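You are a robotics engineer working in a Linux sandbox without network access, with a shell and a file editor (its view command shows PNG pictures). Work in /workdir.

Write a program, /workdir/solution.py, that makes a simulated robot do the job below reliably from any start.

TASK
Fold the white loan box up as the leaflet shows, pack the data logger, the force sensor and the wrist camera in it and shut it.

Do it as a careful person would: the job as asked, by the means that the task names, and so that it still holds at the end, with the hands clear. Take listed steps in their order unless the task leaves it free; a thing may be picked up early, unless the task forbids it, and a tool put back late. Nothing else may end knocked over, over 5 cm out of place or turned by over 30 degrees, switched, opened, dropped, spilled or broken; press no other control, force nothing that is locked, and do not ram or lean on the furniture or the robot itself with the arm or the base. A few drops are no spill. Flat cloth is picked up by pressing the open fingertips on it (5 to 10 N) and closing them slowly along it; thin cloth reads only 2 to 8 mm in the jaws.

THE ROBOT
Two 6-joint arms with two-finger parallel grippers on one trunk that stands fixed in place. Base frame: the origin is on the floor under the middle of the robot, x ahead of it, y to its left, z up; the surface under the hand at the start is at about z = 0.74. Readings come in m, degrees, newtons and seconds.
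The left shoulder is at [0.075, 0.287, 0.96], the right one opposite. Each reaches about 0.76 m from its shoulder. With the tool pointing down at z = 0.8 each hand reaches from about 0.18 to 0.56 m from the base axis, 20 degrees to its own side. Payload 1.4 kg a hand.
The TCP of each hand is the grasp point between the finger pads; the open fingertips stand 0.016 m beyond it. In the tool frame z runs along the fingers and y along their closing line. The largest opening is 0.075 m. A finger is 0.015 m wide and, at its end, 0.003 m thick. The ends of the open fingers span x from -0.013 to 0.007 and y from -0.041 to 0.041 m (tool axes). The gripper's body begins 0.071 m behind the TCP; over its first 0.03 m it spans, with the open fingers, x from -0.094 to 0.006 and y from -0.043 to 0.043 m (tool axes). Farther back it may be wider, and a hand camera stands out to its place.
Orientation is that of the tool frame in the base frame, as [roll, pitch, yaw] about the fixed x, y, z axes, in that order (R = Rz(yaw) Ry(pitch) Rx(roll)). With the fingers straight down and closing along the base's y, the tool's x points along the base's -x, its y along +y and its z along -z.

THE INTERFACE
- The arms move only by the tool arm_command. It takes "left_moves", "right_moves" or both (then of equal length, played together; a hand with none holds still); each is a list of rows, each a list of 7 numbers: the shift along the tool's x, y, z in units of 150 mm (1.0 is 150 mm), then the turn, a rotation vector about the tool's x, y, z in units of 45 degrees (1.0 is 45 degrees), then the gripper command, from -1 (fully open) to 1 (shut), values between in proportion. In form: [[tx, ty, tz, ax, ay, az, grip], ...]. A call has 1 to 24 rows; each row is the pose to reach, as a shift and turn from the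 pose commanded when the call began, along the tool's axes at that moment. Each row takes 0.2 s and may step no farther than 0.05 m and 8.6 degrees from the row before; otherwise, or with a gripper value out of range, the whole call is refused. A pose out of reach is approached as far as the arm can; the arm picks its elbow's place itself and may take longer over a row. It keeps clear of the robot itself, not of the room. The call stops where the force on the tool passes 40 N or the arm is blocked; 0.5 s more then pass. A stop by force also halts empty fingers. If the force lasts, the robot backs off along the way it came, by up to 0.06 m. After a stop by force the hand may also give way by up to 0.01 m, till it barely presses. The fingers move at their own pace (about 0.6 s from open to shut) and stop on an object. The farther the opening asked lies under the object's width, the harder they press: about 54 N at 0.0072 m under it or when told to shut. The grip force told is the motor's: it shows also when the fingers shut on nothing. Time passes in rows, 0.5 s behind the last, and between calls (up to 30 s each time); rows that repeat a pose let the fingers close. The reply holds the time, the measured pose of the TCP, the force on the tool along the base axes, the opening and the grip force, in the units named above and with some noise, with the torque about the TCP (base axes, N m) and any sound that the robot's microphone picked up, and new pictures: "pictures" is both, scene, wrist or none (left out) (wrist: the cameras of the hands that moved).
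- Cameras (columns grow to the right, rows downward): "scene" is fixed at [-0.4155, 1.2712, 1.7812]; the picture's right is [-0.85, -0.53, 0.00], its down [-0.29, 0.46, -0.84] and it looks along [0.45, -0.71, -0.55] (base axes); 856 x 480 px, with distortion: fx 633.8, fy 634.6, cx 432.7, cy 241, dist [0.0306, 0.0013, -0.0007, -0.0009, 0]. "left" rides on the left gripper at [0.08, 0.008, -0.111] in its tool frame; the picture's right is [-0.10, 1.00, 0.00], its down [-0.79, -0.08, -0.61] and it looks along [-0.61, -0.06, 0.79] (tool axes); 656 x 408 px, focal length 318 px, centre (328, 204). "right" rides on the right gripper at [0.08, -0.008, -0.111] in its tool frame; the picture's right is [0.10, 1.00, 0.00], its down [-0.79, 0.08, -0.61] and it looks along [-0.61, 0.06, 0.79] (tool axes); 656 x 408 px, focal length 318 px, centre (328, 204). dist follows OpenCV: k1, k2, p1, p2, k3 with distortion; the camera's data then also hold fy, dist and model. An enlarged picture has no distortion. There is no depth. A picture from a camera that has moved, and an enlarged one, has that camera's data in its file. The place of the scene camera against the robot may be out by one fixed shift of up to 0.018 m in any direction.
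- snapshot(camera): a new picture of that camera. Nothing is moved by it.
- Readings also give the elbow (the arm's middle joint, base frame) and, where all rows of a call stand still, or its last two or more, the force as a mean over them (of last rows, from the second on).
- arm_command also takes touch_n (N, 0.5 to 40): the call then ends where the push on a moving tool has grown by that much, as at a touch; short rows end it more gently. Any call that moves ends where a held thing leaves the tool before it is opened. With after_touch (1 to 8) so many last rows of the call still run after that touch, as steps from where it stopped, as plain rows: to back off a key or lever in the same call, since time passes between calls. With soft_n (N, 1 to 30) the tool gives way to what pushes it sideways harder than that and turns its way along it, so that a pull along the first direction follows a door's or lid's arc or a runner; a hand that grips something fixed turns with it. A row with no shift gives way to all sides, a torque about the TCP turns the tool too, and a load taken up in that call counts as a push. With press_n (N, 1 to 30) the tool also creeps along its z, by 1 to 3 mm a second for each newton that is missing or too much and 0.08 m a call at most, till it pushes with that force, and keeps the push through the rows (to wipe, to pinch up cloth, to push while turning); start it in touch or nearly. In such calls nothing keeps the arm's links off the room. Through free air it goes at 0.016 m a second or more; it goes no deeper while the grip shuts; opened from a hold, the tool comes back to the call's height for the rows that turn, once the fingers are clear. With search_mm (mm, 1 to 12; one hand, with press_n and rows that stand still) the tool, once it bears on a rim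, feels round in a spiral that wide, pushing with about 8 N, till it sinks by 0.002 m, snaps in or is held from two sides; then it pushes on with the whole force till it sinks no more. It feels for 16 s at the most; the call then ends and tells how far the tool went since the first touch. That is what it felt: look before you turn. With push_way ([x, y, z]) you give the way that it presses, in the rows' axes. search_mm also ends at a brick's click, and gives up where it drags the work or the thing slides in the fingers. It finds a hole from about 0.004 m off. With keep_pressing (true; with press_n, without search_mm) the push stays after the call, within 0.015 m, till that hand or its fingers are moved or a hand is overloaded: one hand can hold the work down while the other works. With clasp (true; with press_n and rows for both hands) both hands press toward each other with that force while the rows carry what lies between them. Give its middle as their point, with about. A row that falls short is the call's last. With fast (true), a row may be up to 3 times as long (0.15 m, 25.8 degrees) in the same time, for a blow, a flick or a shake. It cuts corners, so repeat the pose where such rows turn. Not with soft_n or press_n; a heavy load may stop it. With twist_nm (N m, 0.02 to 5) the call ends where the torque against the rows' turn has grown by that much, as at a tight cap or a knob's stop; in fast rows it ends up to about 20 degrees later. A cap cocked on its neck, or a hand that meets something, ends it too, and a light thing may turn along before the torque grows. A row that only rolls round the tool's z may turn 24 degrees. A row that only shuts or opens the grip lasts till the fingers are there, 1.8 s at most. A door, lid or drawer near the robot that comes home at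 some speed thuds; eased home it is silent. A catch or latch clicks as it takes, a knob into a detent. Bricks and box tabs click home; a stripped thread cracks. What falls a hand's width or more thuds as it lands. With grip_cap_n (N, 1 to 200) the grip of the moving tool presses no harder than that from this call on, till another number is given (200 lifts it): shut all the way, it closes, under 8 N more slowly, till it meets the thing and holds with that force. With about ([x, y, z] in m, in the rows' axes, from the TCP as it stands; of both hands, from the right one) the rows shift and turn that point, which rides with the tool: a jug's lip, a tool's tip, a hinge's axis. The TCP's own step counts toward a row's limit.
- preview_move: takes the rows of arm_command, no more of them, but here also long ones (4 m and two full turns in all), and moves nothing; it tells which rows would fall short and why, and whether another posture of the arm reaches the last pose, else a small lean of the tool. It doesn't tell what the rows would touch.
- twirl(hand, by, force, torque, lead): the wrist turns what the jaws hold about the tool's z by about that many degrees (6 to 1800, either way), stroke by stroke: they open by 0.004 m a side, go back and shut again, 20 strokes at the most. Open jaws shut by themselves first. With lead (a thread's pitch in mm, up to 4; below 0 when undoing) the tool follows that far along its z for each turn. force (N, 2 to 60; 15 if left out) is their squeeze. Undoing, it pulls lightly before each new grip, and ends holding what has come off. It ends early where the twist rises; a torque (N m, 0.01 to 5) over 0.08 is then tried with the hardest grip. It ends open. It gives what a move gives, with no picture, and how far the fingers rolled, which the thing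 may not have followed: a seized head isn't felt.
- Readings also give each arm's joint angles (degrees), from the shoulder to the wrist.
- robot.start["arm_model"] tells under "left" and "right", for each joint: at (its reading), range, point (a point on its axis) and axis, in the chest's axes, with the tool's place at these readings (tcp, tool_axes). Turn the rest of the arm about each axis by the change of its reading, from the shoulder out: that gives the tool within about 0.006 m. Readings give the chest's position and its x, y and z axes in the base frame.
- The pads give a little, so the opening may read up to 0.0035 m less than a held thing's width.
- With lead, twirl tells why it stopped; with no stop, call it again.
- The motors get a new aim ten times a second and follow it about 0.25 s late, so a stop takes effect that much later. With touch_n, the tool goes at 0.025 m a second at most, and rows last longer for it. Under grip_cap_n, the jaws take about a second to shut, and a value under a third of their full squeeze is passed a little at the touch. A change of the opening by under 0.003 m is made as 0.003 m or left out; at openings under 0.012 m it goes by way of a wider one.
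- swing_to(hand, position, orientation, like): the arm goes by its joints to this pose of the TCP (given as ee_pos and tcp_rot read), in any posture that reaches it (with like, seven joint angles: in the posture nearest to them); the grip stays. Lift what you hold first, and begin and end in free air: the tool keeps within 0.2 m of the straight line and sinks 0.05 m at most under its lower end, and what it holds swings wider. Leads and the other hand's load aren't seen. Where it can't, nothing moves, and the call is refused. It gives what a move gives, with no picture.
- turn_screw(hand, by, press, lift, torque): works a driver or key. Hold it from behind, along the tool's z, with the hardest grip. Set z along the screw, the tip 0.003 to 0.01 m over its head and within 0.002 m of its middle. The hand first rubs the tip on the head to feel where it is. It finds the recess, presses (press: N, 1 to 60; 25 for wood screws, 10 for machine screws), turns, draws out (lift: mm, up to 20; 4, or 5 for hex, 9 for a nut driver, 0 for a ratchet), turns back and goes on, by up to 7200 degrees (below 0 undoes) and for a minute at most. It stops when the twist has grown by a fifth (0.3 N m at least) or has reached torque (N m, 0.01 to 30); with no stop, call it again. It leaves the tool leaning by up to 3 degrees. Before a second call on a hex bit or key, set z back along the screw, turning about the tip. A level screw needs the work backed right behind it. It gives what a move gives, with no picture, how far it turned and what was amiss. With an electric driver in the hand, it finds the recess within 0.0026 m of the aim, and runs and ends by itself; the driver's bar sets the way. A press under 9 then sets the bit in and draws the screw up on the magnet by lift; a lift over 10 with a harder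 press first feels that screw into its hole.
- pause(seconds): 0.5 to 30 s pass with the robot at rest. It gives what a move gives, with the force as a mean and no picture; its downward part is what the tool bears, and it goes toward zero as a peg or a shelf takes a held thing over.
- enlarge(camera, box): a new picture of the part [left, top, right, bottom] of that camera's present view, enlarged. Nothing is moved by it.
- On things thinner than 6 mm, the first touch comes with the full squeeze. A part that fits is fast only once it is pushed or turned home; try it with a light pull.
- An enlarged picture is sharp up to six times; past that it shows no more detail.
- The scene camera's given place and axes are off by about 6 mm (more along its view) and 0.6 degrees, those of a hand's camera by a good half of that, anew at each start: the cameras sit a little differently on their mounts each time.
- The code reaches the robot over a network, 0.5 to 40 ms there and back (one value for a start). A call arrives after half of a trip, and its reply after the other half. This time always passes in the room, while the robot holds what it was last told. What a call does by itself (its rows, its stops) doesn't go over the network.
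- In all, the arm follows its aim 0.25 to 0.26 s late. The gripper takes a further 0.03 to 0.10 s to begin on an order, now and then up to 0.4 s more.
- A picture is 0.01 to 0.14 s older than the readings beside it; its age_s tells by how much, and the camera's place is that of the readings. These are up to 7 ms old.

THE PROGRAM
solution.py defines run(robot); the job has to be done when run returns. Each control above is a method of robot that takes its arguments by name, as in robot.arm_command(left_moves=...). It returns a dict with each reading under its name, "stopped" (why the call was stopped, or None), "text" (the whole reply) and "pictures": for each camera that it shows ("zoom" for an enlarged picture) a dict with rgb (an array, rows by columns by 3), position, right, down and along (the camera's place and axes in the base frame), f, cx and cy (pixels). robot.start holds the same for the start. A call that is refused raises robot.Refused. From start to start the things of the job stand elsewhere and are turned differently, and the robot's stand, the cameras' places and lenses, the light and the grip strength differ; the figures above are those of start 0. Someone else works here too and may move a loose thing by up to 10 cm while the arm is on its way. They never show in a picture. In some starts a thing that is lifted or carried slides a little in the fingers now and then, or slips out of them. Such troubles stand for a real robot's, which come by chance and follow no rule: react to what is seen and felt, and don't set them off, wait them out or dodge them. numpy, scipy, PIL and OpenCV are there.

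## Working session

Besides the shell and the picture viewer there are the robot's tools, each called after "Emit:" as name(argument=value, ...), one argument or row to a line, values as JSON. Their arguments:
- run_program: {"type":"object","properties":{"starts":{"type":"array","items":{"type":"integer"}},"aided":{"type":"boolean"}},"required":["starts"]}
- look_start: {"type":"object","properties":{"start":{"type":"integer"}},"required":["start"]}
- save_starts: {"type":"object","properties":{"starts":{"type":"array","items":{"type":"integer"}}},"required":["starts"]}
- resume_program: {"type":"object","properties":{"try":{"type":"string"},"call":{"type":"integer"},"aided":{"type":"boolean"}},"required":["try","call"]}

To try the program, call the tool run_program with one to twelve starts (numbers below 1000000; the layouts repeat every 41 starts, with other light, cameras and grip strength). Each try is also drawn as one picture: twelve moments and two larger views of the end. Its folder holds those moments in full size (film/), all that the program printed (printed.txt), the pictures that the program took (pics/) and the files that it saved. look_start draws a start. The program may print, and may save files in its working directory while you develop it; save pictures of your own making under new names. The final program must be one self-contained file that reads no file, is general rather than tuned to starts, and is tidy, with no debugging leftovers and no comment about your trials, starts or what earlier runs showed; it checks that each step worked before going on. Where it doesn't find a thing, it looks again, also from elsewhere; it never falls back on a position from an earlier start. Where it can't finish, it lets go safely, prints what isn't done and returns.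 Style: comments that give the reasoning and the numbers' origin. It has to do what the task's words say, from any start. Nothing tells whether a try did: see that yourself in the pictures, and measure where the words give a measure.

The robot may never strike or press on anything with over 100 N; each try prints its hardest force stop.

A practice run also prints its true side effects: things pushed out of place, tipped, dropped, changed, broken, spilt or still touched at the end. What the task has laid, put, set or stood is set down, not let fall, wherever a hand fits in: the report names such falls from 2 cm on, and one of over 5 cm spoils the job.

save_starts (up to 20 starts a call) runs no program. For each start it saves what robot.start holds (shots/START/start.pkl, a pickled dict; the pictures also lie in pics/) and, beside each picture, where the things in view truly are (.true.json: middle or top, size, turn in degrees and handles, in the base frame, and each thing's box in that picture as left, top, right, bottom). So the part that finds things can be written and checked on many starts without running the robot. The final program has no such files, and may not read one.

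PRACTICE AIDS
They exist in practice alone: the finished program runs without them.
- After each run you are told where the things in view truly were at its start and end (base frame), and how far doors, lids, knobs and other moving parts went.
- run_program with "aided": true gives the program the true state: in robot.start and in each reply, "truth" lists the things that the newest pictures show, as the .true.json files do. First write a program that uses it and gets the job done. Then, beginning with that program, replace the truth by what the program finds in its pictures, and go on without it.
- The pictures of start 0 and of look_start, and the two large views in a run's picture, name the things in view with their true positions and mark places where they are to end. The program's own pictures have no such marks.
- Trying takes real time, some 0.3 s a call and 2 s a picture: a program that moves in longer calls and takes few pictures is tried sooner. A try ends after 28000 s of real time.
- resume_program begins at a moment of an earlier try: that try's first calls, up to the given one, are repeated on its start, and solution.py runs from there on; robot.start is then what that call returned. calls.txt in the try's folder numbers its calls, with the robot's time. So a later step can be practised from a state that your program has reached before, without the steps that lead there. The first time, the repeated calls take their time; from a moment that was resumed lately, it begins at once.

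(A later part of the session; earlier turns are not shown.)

Emit:
run_program(
  starts=[48,45,44,79,28,16,32],
  aided=true,
)

```text
start 48: the program ran to its end; ended at 860 s after 469 calls; force stops 0; side effects: loan box left dust is still touched; picture: runs/068_start48/film.png
truly, at the start (base frame, m): white loan box middle [0.417, 0.23, 0.741], turned 22.0 degrees; data logger middle [0.548, -0.026, 0.75], turned -18.0 degrees; white loan box inside top [0.416, 0.231, 0.743], turned 22.0 degrees; force sensor middle [0.464, -0.225, 0.75], turned -74.0 degrees; wrist camera middle [0.409, -0.051, 0.75], turned 137.0 degrees; white loan box left side middle [0.314, 0.188, 0.741], turned to 0.0 degrees (shut 90.0, open 0.0); white loan box left back ear middle [0.274, 0.286, 0.741], turned to 0.0 degrees (shut 90.0, open 0.0); white loan box back wall middle [0.377, 0.328, 0.741], turned to -0.0 degrees (shut 90.0, open 0.0); white loan box left front ear middle [0.355, 0.088, 0.741], turned to -0.0 degrees (shut 90.0, open 0.0); white loan box left lid wing middle [0.244, 0.387, 0.741], turned to 0.0 degrees (shut 90.0, open 0.0); white loan box front wall middle [0.457, 0.131, 0.741], turned to -0.0 degrees (shut 90.0, open 0.0); white loan box lid middle [0.339, 0.422, 0.741], turned to -0.0 degrees (shut 90.0, open 0.0); white loan box wall top middle [0.468, 0.105, 0.741], turned to -0.0 degrees (shut 90.0, open 0.0); white loan box right side middle [0.52, 0.272, 0.741], turned to -0.0 degrees (shut 90.0, open 0.0); white loan box right back ear middle [0.48, 0.37, 0.741], turned to 0.0 degrees (shut 90.0, open 0.0); white loan box inner wall middle [0.478, 0.08, 0.741], turned to -0.0 degrees (shut 90.0, open 0.0)
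truly, at the end (base frame, m): white loan box middle [0.332, -0.029, 0.773], turned 59.0 degrees; data logger middle [0.508, -0.319, 0.75], turned 0.0 degrees; white loan box inside top [0.33, -0.028, 0.774], turned 59.0 degrees; force sensor middle [0.31, -0.318, 0.75], turned -84.0 degrees; wrist camera middle [0.41, -0.322, 0.75], turned 90.0 degrees; white loan box left front ear middle [0.351, -0.124, 0.809], turned to 86.4 degrees (shut 90.0, open 0.0); white loan box wall top middle [0.397, -0.093, 0.849], turned to 51.3 degrees (shut 90.0, open 0.0); white loan box inner wall middle [0.375, -0.079, 0.849], turned to 62.8 degrees (shut 90.0, open 0.0); white loan box front wall middle [0.396, -0.084, 0.824], turned to 52.5 degrees (shut 90.0, open 0.0); white loan box left side middle [0.277, -0.103, 0.772], turned to 84.6 degrees (shut 90.0, open 0.0); white loan box right lid wing middle [0.23, 0.173, 0.717], turned to 1.0 degrees (shut 90.0, open 0.0); white loan box left back ear middle [0.23, -0.036, 0.754], turned to 88.3 degrees (shut 90.0, open 0.0); white loan box right side middle [0.366, 0.044, 0.819], turned to 84.6 degrees (shut 90.0, open 0.0); white loan box right back ear middle [0.291, 0.066, 0.787], turned to 87.7 degrees (shut 90.0, open 0.0); white loan box back wall middle [0.253, 0.031, 0.735], turned to -4.5 degrees (shut 90.0, open 0.0); white loan box lid middle [0.182, 0.088, 0.691], turned to -2.3 degrees (shut 90.0, open 0.0)
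truly, parts that move: white loan box left side turns from 90 (shut) to 0 (open) degrees: 0 at the start, 0 to 138.9 on the way, 84.6 at the end; white loan box left back ear turns from 90 (shut) to 0 (open) degrees: 0 at the start, -6.6 to 149.3 on the way, 88.3 at the end; white loan box back wall turns from 90 (shut) to 0 (open) degrees: -0 at the start, -10.9 to 11.3 on the way, -4.5 at the end; white loan box left front ear turns from 90 (shut) to 0 (open) degrees: -0 at the start, -6.4 to 149.6 on the way, 86.4 at the end; white loan box left lid wing turns from 90 (shut) to 0 (open) degrees: 0 at the start, 0 to 1.4 on the way, 1.3 at the end; white loan box front wall turns from 90 (shut) to 0 (open) degrees: -0 at the start, -2.8 to 90.6 on the way, 52.5 at the end; white loan box lid turns from 90 (shut) to 0 (open) degrees: -0 at the start, -2.6 to 13.1 on the way, -2.3 at the end; white loan box wall top turns from 90 (shut) to 0 (open) degrees: -0 at the start, -0.2 to 97.4 on the way, 51.3 at the end
Could not roll the front wall: the box is not seen in the shape that it should have
Could not roll the front wall: the box is not seen in the shape that it should have
Could not roll the front wall: the box is not seen in the shape that it should have
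Could not roll the front wall: the box is not seen in the shape that it should have
Could not roll the front wall: the box is not seen in the shape that it should have
Not done: roll the front wall, fold the wings, fold the flap, stand the back wall up, pack the instruments, shut the box

start 45: the program ran to its end; ended at 1431 s after 800 calls; force stops 0; side effects: none; picture: runs/068_start45/film.png
truly, at the start (base frame, m): white loan box middle [0.369, 0.035, 0.741], turned 4.0 degrees; data logger middle [0.492, -0.329, 0.75], turned -32.0 degrees; white loan box inside top [0.369, 0.036, 0.743], turned 4.0 degrees; force sensor middle [0.393, -0.226, 0.75], turned -33.0 degrees; wrist camera middle [0.626, -0.217, 0.75], turned 170.0 degrees; white loan box left side middle [0.258, 0.028, 0.741], turned to 0.0 degrees (shut 90.0, open 0.0); white loan box left back ear middle [0.252, 0.133, 0.741], turned to 0.0 degrees (shut 90.0, open 0.0); white loan box back wall middle [0.362, 0.141, 0.741], turned to -0.0 degrees (shut 90.0, open 0.0); white loan box left front ear middle [0.265, -0.079, 0.741], turned to -0.0 degrees (shut 90.0, open 0.0); white loan box front wall middle [0.376, -0.071, 0.741], turned to -0.0 degrees (shut 90.0, open 0.0); white loan box inner wall middle [0.379, -0.127, 0.741], turned to 0.0 degrees (shut 90.0, open 0.0); white loan box left lid wing middle [0.255, 0.238, 0.741], turned to 0.0 degrees (shut 90.0, open 0.0); white loan box wall top middle [0.377, -0.099, 0.741], turned to -0.0 degrees (shut 90.0, open 0.0); white loan box lid middle [0.356, 0.242, 0.741], turned to 0.0 degrees (shut 90.0, open 0.0); white loan box right side middle [0.48, 0.042, 0.741], turned to 0.0 degrees (shut 90.0,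 open 0.0); white loan box right back ear middle [0.473, 0.147, 0.741], turned to 0.0 degrees (shut 90.0, open 0.0)
truly, at the end (base frame, m): white loan box middle [0.375, 0.015, 0.741], turned 2.0 degrees; white loan box wall top middle [0.378, -0.063, 0.791], turned to 84.7 degrees (shut 90.0, open 0.0); white loan box front wall middle [0.378, -0.067, 0.766], turned to 89.4 degrees (shut 90.0, open 0.0); white loan box lid flap middle [0.377, -0.055, 0.771], turned to 87.2 degrees (shut 90.0, open 0.0); white loan box inner wall middle [0.378, -0.06, 0.767], turned to 94.4 degrees (shut 90.0, open 0.0); white loan box lid middle [0.375, 0.022, 0.791], turned to 92.5 degrees (shut 90.0, open 0.0); white loan box left lid wing middle [0.292, 0.016, 0.772], turned to 87.7 degrees (shut 90.0, open 0.0); white loan box left side middle [0.288, 0.012, 0.766], turned to 89.2 degrees (shut 90.0, open 0.0); white loan box back wall middle [0.372, 0.098, 0.766], turned to 87.4 degrees (shut 90.0, open 0.0); white loan box right side middle [0.462, 0.018, 0.766], turned to 89.2 degrees (shut 90.0, open 0.0)
truly, parts that move: white loan box left side turns from 90 (shut) to 0 (open) degrees: 0 at the start, 0 to 139.1 on the way, 89.2 at the end; white loan box left back ear turns from 90 (shut) to 0 (open) degrees: 0 at the start, -6.8 to 149.2 on the way, 89.5 at the end; white loan box back wall turns from 90 (shut) to 0 (open) degrees: -0 at the start, -1.6 to 90.5 on the way, 87.4 at the end; white loan box left front ear turns from 90 (shut) to 0 (open) degrees: -0 at the start, -6.6 to 149.9 on the way, 89.6 at the end; white loan box front wall turns from 90 (shut) to 0 (open) degrees: -0 at the start, -4.7 to 90.6 on the way, 89.4 at the end; white loan box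 inner wall turns from 90 (shut) to 0 (open) degrees: 0 at the start, 0 to 111.5 on the way, 94.4 at the end; white loan box left lid wing turns from 90 (shut) to 0 (open) degrees: 0 at the start, 0 to 146.7 on the way, 87.7 at the end; white loan box wall top turns from 90 (shut) to 0 (open) degrees: -0 at the start, -0 to 95.5 on the way, 84.7 at the end
Could not fold the sides: the far side has stayed flat
Could not roll the front wall: the box does not slide into place
Could not pack the instruments: the box is not seen in the shape that it should have
The box is folded, packed and shut.

start 44: the program ran to its end; ended at 859 s after 464 calls; force stops 0; side effects: loan box inner is still touched; picture: runs/068_start44/film.png
truly, at the start (base frame, m): white loan box middle [0.526, 0.044, 0.741], turned 28.0 degrees; data logger middle [0.763, -0.241, 0.75], turned -121.0 degrees; white loan box inside top [0.525, 0.045, 0.743], turned 28.0 degrees; force sensor middle [0.64, -0.189, 0.75], turned -62.0 degrees; wrist camera middle [0.544, -0.261, 0.75], turned 53.0 degrees; white loan box left back ear middle [0.378, 0.085, 0.741], turned to 0.0 degrees (shut 90.0, open 0.0); white loan box left lid wing middle [0.338, 0.182, 0.741], turned to 0.0 degrees (shut 90.0, open 0.0); white loan box left side middle [0.428, -0.009, 0.741], turned to 0.0 degrees (shut 90.0, open 0.0); white loan box left front ear middle [0.478, -0.103, 0.741], turned to -0.0 degrees (shut 90.0, open 0.0); white loan box back wall middle [0.476, 0.137, 0.741], turned to -0.0 degrees (shut 90.0, open 0.0); white loan box lid middle [0.428, 0.227, 0.741], turned to 0.0 degrees (shut 90.0, open 0.0); white loan box wall top middle [0.589, -0.075, 0.741], turned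 to -0.0 degrees (shut 90.0, open 0.0); white loan box front wall middle [0.576, -0.05, 0.741], turned to -0.0 degrees (shut 90.0, open 0.0); white loan box inner wall middle [0.602, -0.099, 0.741], turned to 0.0 degrees (shut 90.0, open 0.0); white loan box lid flap middle [0.383, 0.312, 0.741], turned to 0.0 degrees (shut 90.0, open 0.0); white loan box right back ear middle [0.574, 0.189, 0.741], turned to 0.0 degrees (shut 90.0, open 0.0)
truly, at the end (base frame, m): white loan box middle [0.197, -0.07, 0.157], turned 73.0 degrees; data logger middle [0.411, -0.393, 0.75], turned 180.0 degrees; force sensor middle [0.457, -0.313, 0.75], turned -73.0 degrees; wrist camera middle [0.368, -0.312, 0.75], turned 92.0 degrees
truly, parts that move: white loan box left back ear turns from 90 (shut) to 0 (open) degrees: 0 at the start, -6.6 to 149.5 on the way, 88.7 at the end; white loan box left lid wing turns from 90 (shut) to 0 (open) degrees: 0 at the start, 0 to 4.2 on the way, 4.1 at the end; white loan box left side turns from 90 (shut) to 0 (open) degrees: 0 at the start, 0 to 138.9 on the way, 88.2 at the end; white loan box left front ear turns from 90 (shut) to 0 (open) degrees: -0 at the start, -6.4 to 150.2 on the way, 89.9 at the end; white loan box back wall turns from 90 (shut) to 0 (open) degrees: -0 at the start, -8.3 to 12 on the way, -4.4 at the end; white loan box lid turns from 90 (shut) to 0 (open) degrees: 0 at the start, -0.3 to 11.6 on the way, -0 at the end; white loan box wall top turns from 90 (shut) to 0 (open) degrees: -0 at the start, -0 to 97.9 on the way, 65.3 at the end; white loan box front wall turns from 90 (shut) to 0 (open) degrees: -0 at the start, -2.4 to 90.7 on the way, 90.5 at the end
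Could not roll the front wall: the box is not seen in the shape that it should have
Could not roll the front wall: the box is not seen in the shape that it should have
Could not roll the front wall: the box is not seen in the shape that it should have
Could not roll the front wall: the box is not seen in the shape that it should have
Could not roll the front wall: the box is not seen in the shape that it should have
Not done: roll the front wall, fold the wings, fold the flap, stand the back wall up, pack the instruments, shut the box

start 79: the program ran to its end; ended at 896 s after 508 calls; force stops 0; side effects: none; picture: runs/068_start79/film.png
truly, at the start (base frame, m): white loan box middle [0.295, 0.141, 0.741], turned 7.0 degrees; data logger middle [0.421, -0.122, 0.75], turned -44.0 degrees; white loan box inside top [0.295, 0.142, 0.743], turned 7.0 degrees; force sensor middle [0.406, -0.245, 0.75], turned 41.0 degrees; wrist camera middle [0.328, -0.134, 0.75], turned 58.0 degrees; white loan box front wall middle [0.308, 0.035, 0.741], turned to -0.0 degrees (shut 90.0, open 0.0); white loan box right side middle [0.405, 0.154, 0.741], turned to 0.0 degrees (shut 90.0, open 0.0); white loan box wall top middle [0.311, 0.008, 0.741], turned to -0.0 degrees (shut 90.0, open 0.0); white loan box right front ear middle [0.418, 0.048, 0.741], turned to -0.0 degrees (shut 90.0, open 0.0); white loan box left side middle [0.185, 0.127, 0.741], turned to 0.0 degrees (shut 90.0, open 0.0); white loan box inner wall middle [0.315, -0.02, 0.741], turned to 0.0 degrees (shut 90.0, open 0.0); white loan box back wall middle [0.282, 0.246, 0.741], turned to -0.0 degrees (shut 90.0, open 0.0); white loan box left front ear middle [0.198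, 0.02, 0.741], turned to -0.0 degrees (shut 90.0, open 0.0); white loan box right back ear middle [0.392, 0.259, 0.741], turned to 0.0 degrees (shut 90.0, open 0.0); leaflet middle [0.594, 0.185, 0.873], turned -87.0 degrees; white loan box lid middle [0.27, 0.346, 0.741], turned to 0.0 degrees (shut 90.0, open 0.0)
truly, at the end (base frame, m): white loan box middle [0.337, -0.096, 0.742], turned 38.0 degrees; data logger middle [0.475, -0.33, 0.75], turned -2.0 degrees; white loan box inside top [0.336, -0.094, 0.743], turned 38.0 degrees; force sensor middle [0.373, -0.326, 0.75], turned 32.0 degrees; wrist camera middle [0.274, -0.323, 0.75], turned -1.0 degrees; white loan box left front ear middle [0.337, -0.196, 0.77], turned to 87.8 degrees (shut 90.0, open 0.0); white loan box inner wall middle [0.392, -0.167, 0.796], turned to 71.6 degrees (shut 90.0, open 0.0); white loan box wall top middle [0.406, -0.185, 0.783], turned to 33.3 degrees (shut 90.0, open 0.0); white loan box left side middle [0.266, -0.15, 0.766], turned to 82.0 degrees (shut 90.0, open 0.0); white loan box front wall middle [0.396, -0.173, 0.761], turned to 51.4 degrees (shut 90.0, open 0.0); white loan box right front ear middle [0.436, -0.121, 0.772], turned to 85.1 degrees (shut 90.0, open 0.0); white loan box left back ear middle [0.239, -0.071, 0.77], turned to 87.8 degrees (shut 90.0, open 0.0); white loan box right lid wing middle [0.289, 0.133, 0.742], turned to -0.4 degrees (shut 90.0, open 0.0); white loan box right side middle [0.41, -0.04, 0.766], turned to 78.3 degrees (shut 90.0, open 0.0); white loan box back wall middle [0.273, -0.011, 0.742], turned to 0.0 degrees (shut 90.0, open 0.0); white loan box lid flap middle [0.152, 0.145, 0.742], turned to 0.4 degrees (shut 90.0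, open 0.0)
truly, parts that move: white loan box front wall turns from 90 (shut) to 0 (open) degrees: -0 at the start, -4.4 to 91.4 on the way, 51.4 at the end; white loan box right side turns from 90 (shut) to 0 (open) degrees: 0 at the start, 0 to 132.8 on the way, 78.3 at the end; white loan box wall top turns from 90 (shut) to 0 (open) degrees: -0 at the start, -0 to 60.2 on the way, 33.3 at the end; white loan box right front ear turns from 90 (shut) to 0 (open) degrees: -0 at the start, -1.2 to 149.1 on the way, 85.1 at the end; white loan box left side turns from 90 (shut) to 0 (open) degrees: 0 at the start, 0 to 139.1 on the way, 82 at the end; white loan box inner wall turns from 90 (shut) to 0 (open) degrees: 0 at the start, 0 to 120.6 on the way, 71.6 at the end; white loan box back wall turns from 90 (shut) to 0 (open) degrees: -0 at the start, -6.3 to 3.5 on the way, 0 at the end; white loan box left front ear turns from 90 (shut) to 0 (open) degrees: -0 at the start, -6.7 to 149.6 on the way, 87.8 at the end
Could not fold the sides: a move fell short
Could not fold the sides: a move fell short
Could not roll the front wall: a finger has landed on top of the wall
Could not roll the front wall: the box is not seen in the shape that it should have
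Could not roll the front wall: the box is not seen in the shape that it should have
Could not roll the front wall: the box is not seen in the shape that it should have
Could not roll the front wall: the box is not seen in the shape that it should have
Could not roll the front wall: the box is not seen in the shape that it should have
Not done: roll the front wall, fold the wings, fold the flap, stand the back wall up, pack the instruments, shut the box

start 28: the program ran to its end; ended at 1087 s after 545 calls; force stops 0; side effects: none; picture: runs/068_start28/film.png
truly, at the start (base frame, m): white loan box middle [0.519, 0.081, 0.741], turned 6.0 degrees; data logger middle [0.543, -0.216, 0.75], turned -112.0 degrees; white loan box inside top [0.519, 0.083, 0.743], turned 6.0 degrees; force sensor middle [0.746, -0.304, 0.75], turned 38.0 degrees; wrist camera middle [0.467, -0.217, 0.75], turned -79.0 degrees; white loan box left side middle [0.408, 0.07, 0.741], turned to 0.0 degrees (shut 90.0, open 0.0); white loan box left back ear middle [0.398, 0.175, 0.741], turned to 0.0 degrees (shut 90.0, open 0.0); white loan box left front ear middle [0.419, -0.037, 0.741], turned to -0.0 degrees (shut 90.0, open 0.0); white loan box left lid wing middle [0.397, 0.28, 0.741], turned to 0.0 degrees (shut 90.0, open 0.0); white loan box back wall middle [0.508, 0.187, 0.741], turned to -0.0 degrees (shut 90.0, open 0.0); white loan box front wall middle [0.53, -0.025, 0.741], turned to -0.0 degrees (shut 90.0, open 0.0); white loan box wall top middle [0.532, -0.052, 0.741], turned to -0.0 degrees (shut 90.0, open 0.0); white loan box lid middle [0.498, 0.287, 0.741], turned to 0.0 degrees (shut 90.0, open 0.0); white loan box inner wall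 middle [0.535, -0.08, 0.741], turned to 0.0 degrees (shut 90.0, open 0.0)
truly, at the end (base frame, m): white loan box wall top middle [0.419, -0.071, 0.791], turned to 84.8 degrees (shut 90.0, open 0.0); white loan box front wall middle [0.419, -0.075, 0.766], turned to 89.4 degrees (shut 90.0, open 0.0); white loan box inner wall middle [0.419, -0.068, 0.767], turned to 94.3 degrees (shut 90.0, open 0.0); white loan box left side middle [0.333, 0.008, 0.766], turned to 89.6 degrees (shut 90.0, open 0.0); white loan box left lid wing middle [0.337, 0.012, 0.769], turned to 88.4 degrees (shut 90.0, open 0.0); white loan box lid middle [0.419, 0.014, 0.788], turned to 94.4 degrees (shut 90.0, open 0.0); white loan box back wall middle [0.42, 0.09, 0.766], turned to 87.6 degrees (shut 90.0, open 0.0); white loan box right side middle [0.506, 0.007, 0.766], turned to 89.6 degrees (shut 90.0, open 0.0)
truly, parts that move: white loan box left side turns from 90 (shut) to 0 (open) degrees: 0 at the start, -0.1 to 138.2 on the way, 89.6 at the end; white loan box left back ear turns from 90 (shut) to 0 (open) degrees: 0 at the start, -5.4 to 149.6 on the way, 89.7 at the end; white loan box left front ear turns from 90 (shut) to 0 (open) degrees: -0 at the start, -5.3 to 149.6 on the way, 89.6 at the end; white loan box left lid wing turns from 90 (shut) to 0 (open) degrees: 0 at the start, 0 to 153.9 on the way, 88.4 at the end; white loan box back wall turns from 90 (shut) to 0 (open) degrees: -0 at the start, -4.2 to 90.5 on the way, 87.6 at the end; white loan box front wall turns from 90 (shut) to 0 (open) degrees: -0 at the start, -4 to 90.6 on the way, 89.4 at the end; white loan box wall top turns from 90 (shut) to 0 (open) degrees: -0 at the start, -0 to 97.6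 on the way, 84.8 at the end; white loan box lid turns from 90 (shut) to 0 (open) degrees: 0 at the start, -1.2 to 94.4 on the way, 94.4 at the end
The box is folded, packed and shut.

start 16: the program ran to its end; ended at 1077 s after 585 calls; force stops 0; side effects: none; picture: runs/068_start16/film.png
truly, at the start (base frame, m): white loan box middle [0.334, 0.103, 0.741], turned 10.0 degrees; data logger middle [0.529, -0.105, 0.75], turned -102.0 degrees; white loan box inside top [0.333, 0.105, 0.743], turned 10.0 degrees; force sensor middle [0.498, -0.236, 0.75], turned 10.0 degrees; wrist camera middle [0.345, -0.191, 0.75], turned 170.0 degrees; white loan box left side middle [0.224, 0.084, 0.741], turned to 0.0 degrees (shut 90.0, open 0.0); white loan box inner wall middle [0.362, -0.056, 0.741], turned to 0.0 degrees (shut 90.0, open 0.0); white loan box left front ear middle [0.243, -0.022, 0.741], turned to -0.0 degrees (shut 90.0, open 0.0); white loan box wall top middle [0.357, -0.029, 0.741], turned to -0.0 degrees (shut 90.0, open 0.0); white loan box left back ear middle [0.206, 0.188, 0.741], turned to 0.0 degrees (shut 90.0, open 0.0); white loan box front wall middle [0.352, -0.002, 0.741], turned to -0.0 degrees (shut 90.0, open 0.0); white loan box back wall middle [0.315, 0.208, 0.741], turned to -0.0 degrees (shut 90.0, open 0.0); white loan box right side middle [0.443, 0.123, 0.741], turned to 0.0 degrees (shut 90.0, open 0.0); white loan box right front ear middle [0.462, 0.017, 0.741], turned to -0.0 degrees (shut 90.0, open 0.0); white loan box left lid wing middle [0.197, 0.292, 0.741], turned to 0.0 degrees (shut 90.0, open 0.0); white loan box right back ear middle [0.424, 0.227, 0.741], turned to 0.0 degrees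 (shut 90.0, open 0.0)
truly, at the end (base frame, m): white loan box middle [0.348, 0.044, 0.742], turned 30.0 degrees; white loan box inside top [0.347, 0.046, 0.743], turned 30.0 degrees; force sensor middle [0.384, -0.314, 0.75], turned 3.0 degrees; wrist camera middle [0.296, -0.316, 0.75], turned -179.0 degrees; white loan box inner wall middle [0.394, -0.034, 0.797], turned to 75.8 degrees (shut 90.0, open 0.0); white loan box wall top middle [0.405, -0.053, 0.784], turned to 26.5 degrees (shut 90.0, open 0.0); white loan box left front ear middle [0.335, -0.055, 0.77], turned to 88.2 degrees (shut 90.0, open 0.0); white loan box front wall middle [0.397, -0.039, 0.761], turned to 52.2 degrees (shut 90.0, open 0.0); white loan box right front ear middle [0.44, 0.007, 0.769], turned to 88.2 degrees (shut 90.0, open 0.0); white loan box left side middle [0.27, -0.002, 0.766], turned to 81.7 degrees (shut 90.0, open 0.0); white loan box right side middle [0.425, 0.09, 0.766], turned to 82.8 degrees (shut 90.0, open 0.0); white loan box left back ear middle [0.253, 0.08, 0.77], turned to 87.7 degrees (shut 90.0, open 0.0); white loan box right back ear middle [0.361, 0.144, 0.769], turned to 87.5 degrees (shut 90.0, open 0.0); white loan box right lid wing middle [0.328, 0.277, 0.742], turned to 0.6 degrees (shut 90.0, open 0.0); white loan box lid flap middle [0.193, 0.306, 0.742], turned to 1.3 degrees (shut 90.0, open 0.0); white loan box back wall middle [0.294, 0.136, 0.742], turned to -0.1 degrees (shut 90.0, open 0.0)
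truly, parts that move: white loan box left side turns from 90 (shut) to 0 (open) degrees: 0 at the start, 0 to 138.1 on the way, 81.7 at the end; white loan box inner wall turns from 90 (shut) to 0 (open) degrees: 0 at the start, 0 to 134.9 on the way, 75.8 at the end; white loan box left front ear turns from 90 (shut) to 0 (open) degrees: -0 at the start, -5 to 150 on the way, 88.2 at the end; white loan box wall top turns from 90 (shut) to 0 (open) degrees: -0 at the start, -2.4 to 97.4 on the way, 26.5 at the end; white loan box left back ear turns from 90 (shut) to 0 (open) degrees: 0 at the start, -5.2 to 149 on the way, 87.7 at the end; white loan box front wall turns from 90 (shut) to 0 (open) degrees: -0 at the start, -4.9 to 90.6 on the way, 52.2 at the end; white loan box back wall turns from 90 (shut) to 0 (open) degrees: -0 at the start, -3.8 to 15.9 on the way, -0.1 at the end; white loan box right side turns from 90 (shut) to 0 (open) degrees: 0 at the start, 0 to 140.1 on the way, 82.8 at the end
Could not fold the sides: the far side has stayed flat
Could not roll the front wall: the box is not seen in the shape that it should have
Could not roll the front wall: the box is not seen in the shape that it should have
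Could not roll the front wall: stopped in row 11 (right hand): the held thing left the tool; the commanded pose is now the measured one
Not done: roll the front wall, fold the wings, fold the flap, stand the back wall up, pack the instruments, shut the box

start 32: the program ran to its end; ended at 265 s after 228 calls; force stops 0; side effects: none; picture: runs/068_start32/film.png
truly, at the start (base frame, m): white loan box middle [0.39, 0.34, 0.741], turned -1.0 degrees; data logger middle [0.263, 0.114, 0.75], turned -152.0 degrees; white loan box inside top [0.391, 0.341, 0.743], turned -1.0 degrees; force sensor middle [0.392, 0.062, 0.75], turned -159.0 degrees; wrist camera middle [0.286, 0.008, 0.75], turned 19.0 degrees; white loan box left side middle [0.279, 0.342, 0.741], turned to 0.0 degrees (shut 90.0, open 0.0); white loan box left back ear middle [0.282, 0.447, 0.741], turned to 0.0 degrees (shut 90.0, open 0.0); white loan box back wall middle [0.393, 0.446, 0.741], turned to -0.0 degrees (shut 90.0, open 0.0); white loan box left front ear middle [0.277, 0.234, 0.741], turned to -0.0 degrees (shut 90.0, open 0.0); white loan box front wall middle [0.388, 0.233, 0.741], turned to -0.0 degrees (shut 90.0, open 0.0); white loan box left lid wing middle [0.294, 0.552, 0.741], turned to 0.0 degrees (shut 90.0, open 0.0); white loan box lid middle [0.394, 0.547, 0.741], turned to 0.0 degrees (shut 90.0, open 0.0); white loan box right side middle [0.502, 0.337, 0.741], turned to 0.0 degrees (shut 90.0, open 0.0); white loan box right back ear middle [0.503, 0.443, 0.741], turned to 0.0 degrees (shut 90.0, open 0.0); white loan box wall top middle [0.388, 0.205, 0.741], turned to -0.0 degrees (shut 90.0, open 0.0); white loan box inner wall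 middle [0.387, 0.178, 0.741], turned to 0.0 degrees (shut 90.0, open 0.0)
truly, at the end (base frame, m): white loan box middle [0.373, 0.096, 0.742], turned 0.0 degrees; data logger middle [0.377, -0.293, 0.75], turned 177.0 degrees; white loan box inside top [0.373, 0.097, 0.743], turned 0.0 degrees; force sensor middle [0.477, -0.298, 0.75], turned -133.0 degrees; wrist camera middle [0.279, -0.291, 0.75], turned -1.0 degrees; white loan box lid flap middle [0.374, 0.399, 0.741], turned to 0.0 degrees (shut 90.0, open 0.0); white loan box left lid wing middle [0.273, 0.306, 0.742], turned to 0.0 degrees (shut 90.0, open 0.0); white loan box lid middle [0.374, 0.303, 0.742], turned to -0.0 degrees (shut 90.0, open 0.0); white loan box right lid wing middle [0.475, 0.306, 0.742], turned to 0.0 degrees (shut 90.0, open 0.0); white loan box left back ear middle [0.262, 0.202, 0.742], turned to 0.0 degrees (shut 90.0, open 0.0); white loan box back wall middle [0.373, 0.202, 0.742], turned to 0.0 degrees (shut 90.0, open 0.0); white loan box inner wall middle [0.372, -0.066, 0.742], turned to 0.0 degrees (shut 90.0, open 0.0); white loan box right back ear middle [0.484, 0.201, 0.742], turned to 0.0 degrees (shut 90.0, open 0.0); white loan box wall top middle [0.372, -0.039, 0.742], turned to 0.0 degrees (shut 90.0, open 0.0); white loan box left front ear middle [0.261, -0.011, 0.742], turned to 0.0 degrees (shut 90.0, open 0.0); leaflet middle [0.672, 0.389, 0.873], turned -82.0 degrees
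truly, parts that move: white loan box left side turns from 90 (shut) to 0 (open) degrees: 0 at the start, 0 to 0 on the way, 0 at the end; white loan box left back ear turns from 90 (shut) to 0 (open) degrees: 0 at the start, 0 to 0 on the way, 0 at the end; white loan box back wall turns from 90 (shut) to 0 (open) degrees: -0 at the start, -0 to -0 on the way, 0 at the end; white loan box left front ear turns from 90 (shut) to 0 (open) degrees: -0 at the start, -0 to -0 on the way, 0 at the end; white loan box front wall turns from 90 (shut) to 0 (open) degrees: -0 at the start, -0 to -0 on the way, 0 at the end; white loan box left lid wing turns from 90 (shut) to 0 (open) degrees: 0 at the start, 0 to 0 on the way, 0 at the end; white loan box lid turns from 90 (shut) to 0 (open) degrees: 0 at the start, 0 to 0 on the way, -0 at the end; white loan box right side turns from 90 (shut) to 0 (open) degrees: 0 at the start, 0 to 0 on the way, 0 at the end
Could not lay the box straight: the box is not seen in the shape that it should have
Could not lay the box straight: the box is not seen in the shape that it should have
Could not lay the box straight: the box is not seen in the shape that it should have
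Could not lay the box straight: the box is not seen in the shape that it should have
Could not lay the box straight: the box is not seen in the shape that it should have
Could not lay the box straight: the box is not seen in the shape that it should have
Could not lay the box straight: the box is not seen in the shape that it should have
Could not lay the box straight: the box is not seen in the shape that it should have
Not done: lay the box straight, fold the sides, fold the ears, roll the front wall, fold the wings, fold the flap, stand the back wall up, pack the instruments, shut the box
```

```bash
cd /workdir && wc -l src/*.py && ls runs | tail -12
```

```text
   72 src/a_head.py
  213 src/b_arm.py
  106 src/c_rig.py
   69 src/d_model.py
  171 src/e_view.py
   97 src/f_find.py
  204 src/g_bench.py
  140 src/h_items.py
  513 src/i_fold.py
 1585 total
067_start44
067_start45
067_start48
067_start60
067_start79
068_start16
068_start28
068_start32
068_start44
068_start45
068_start48
068_start79
```

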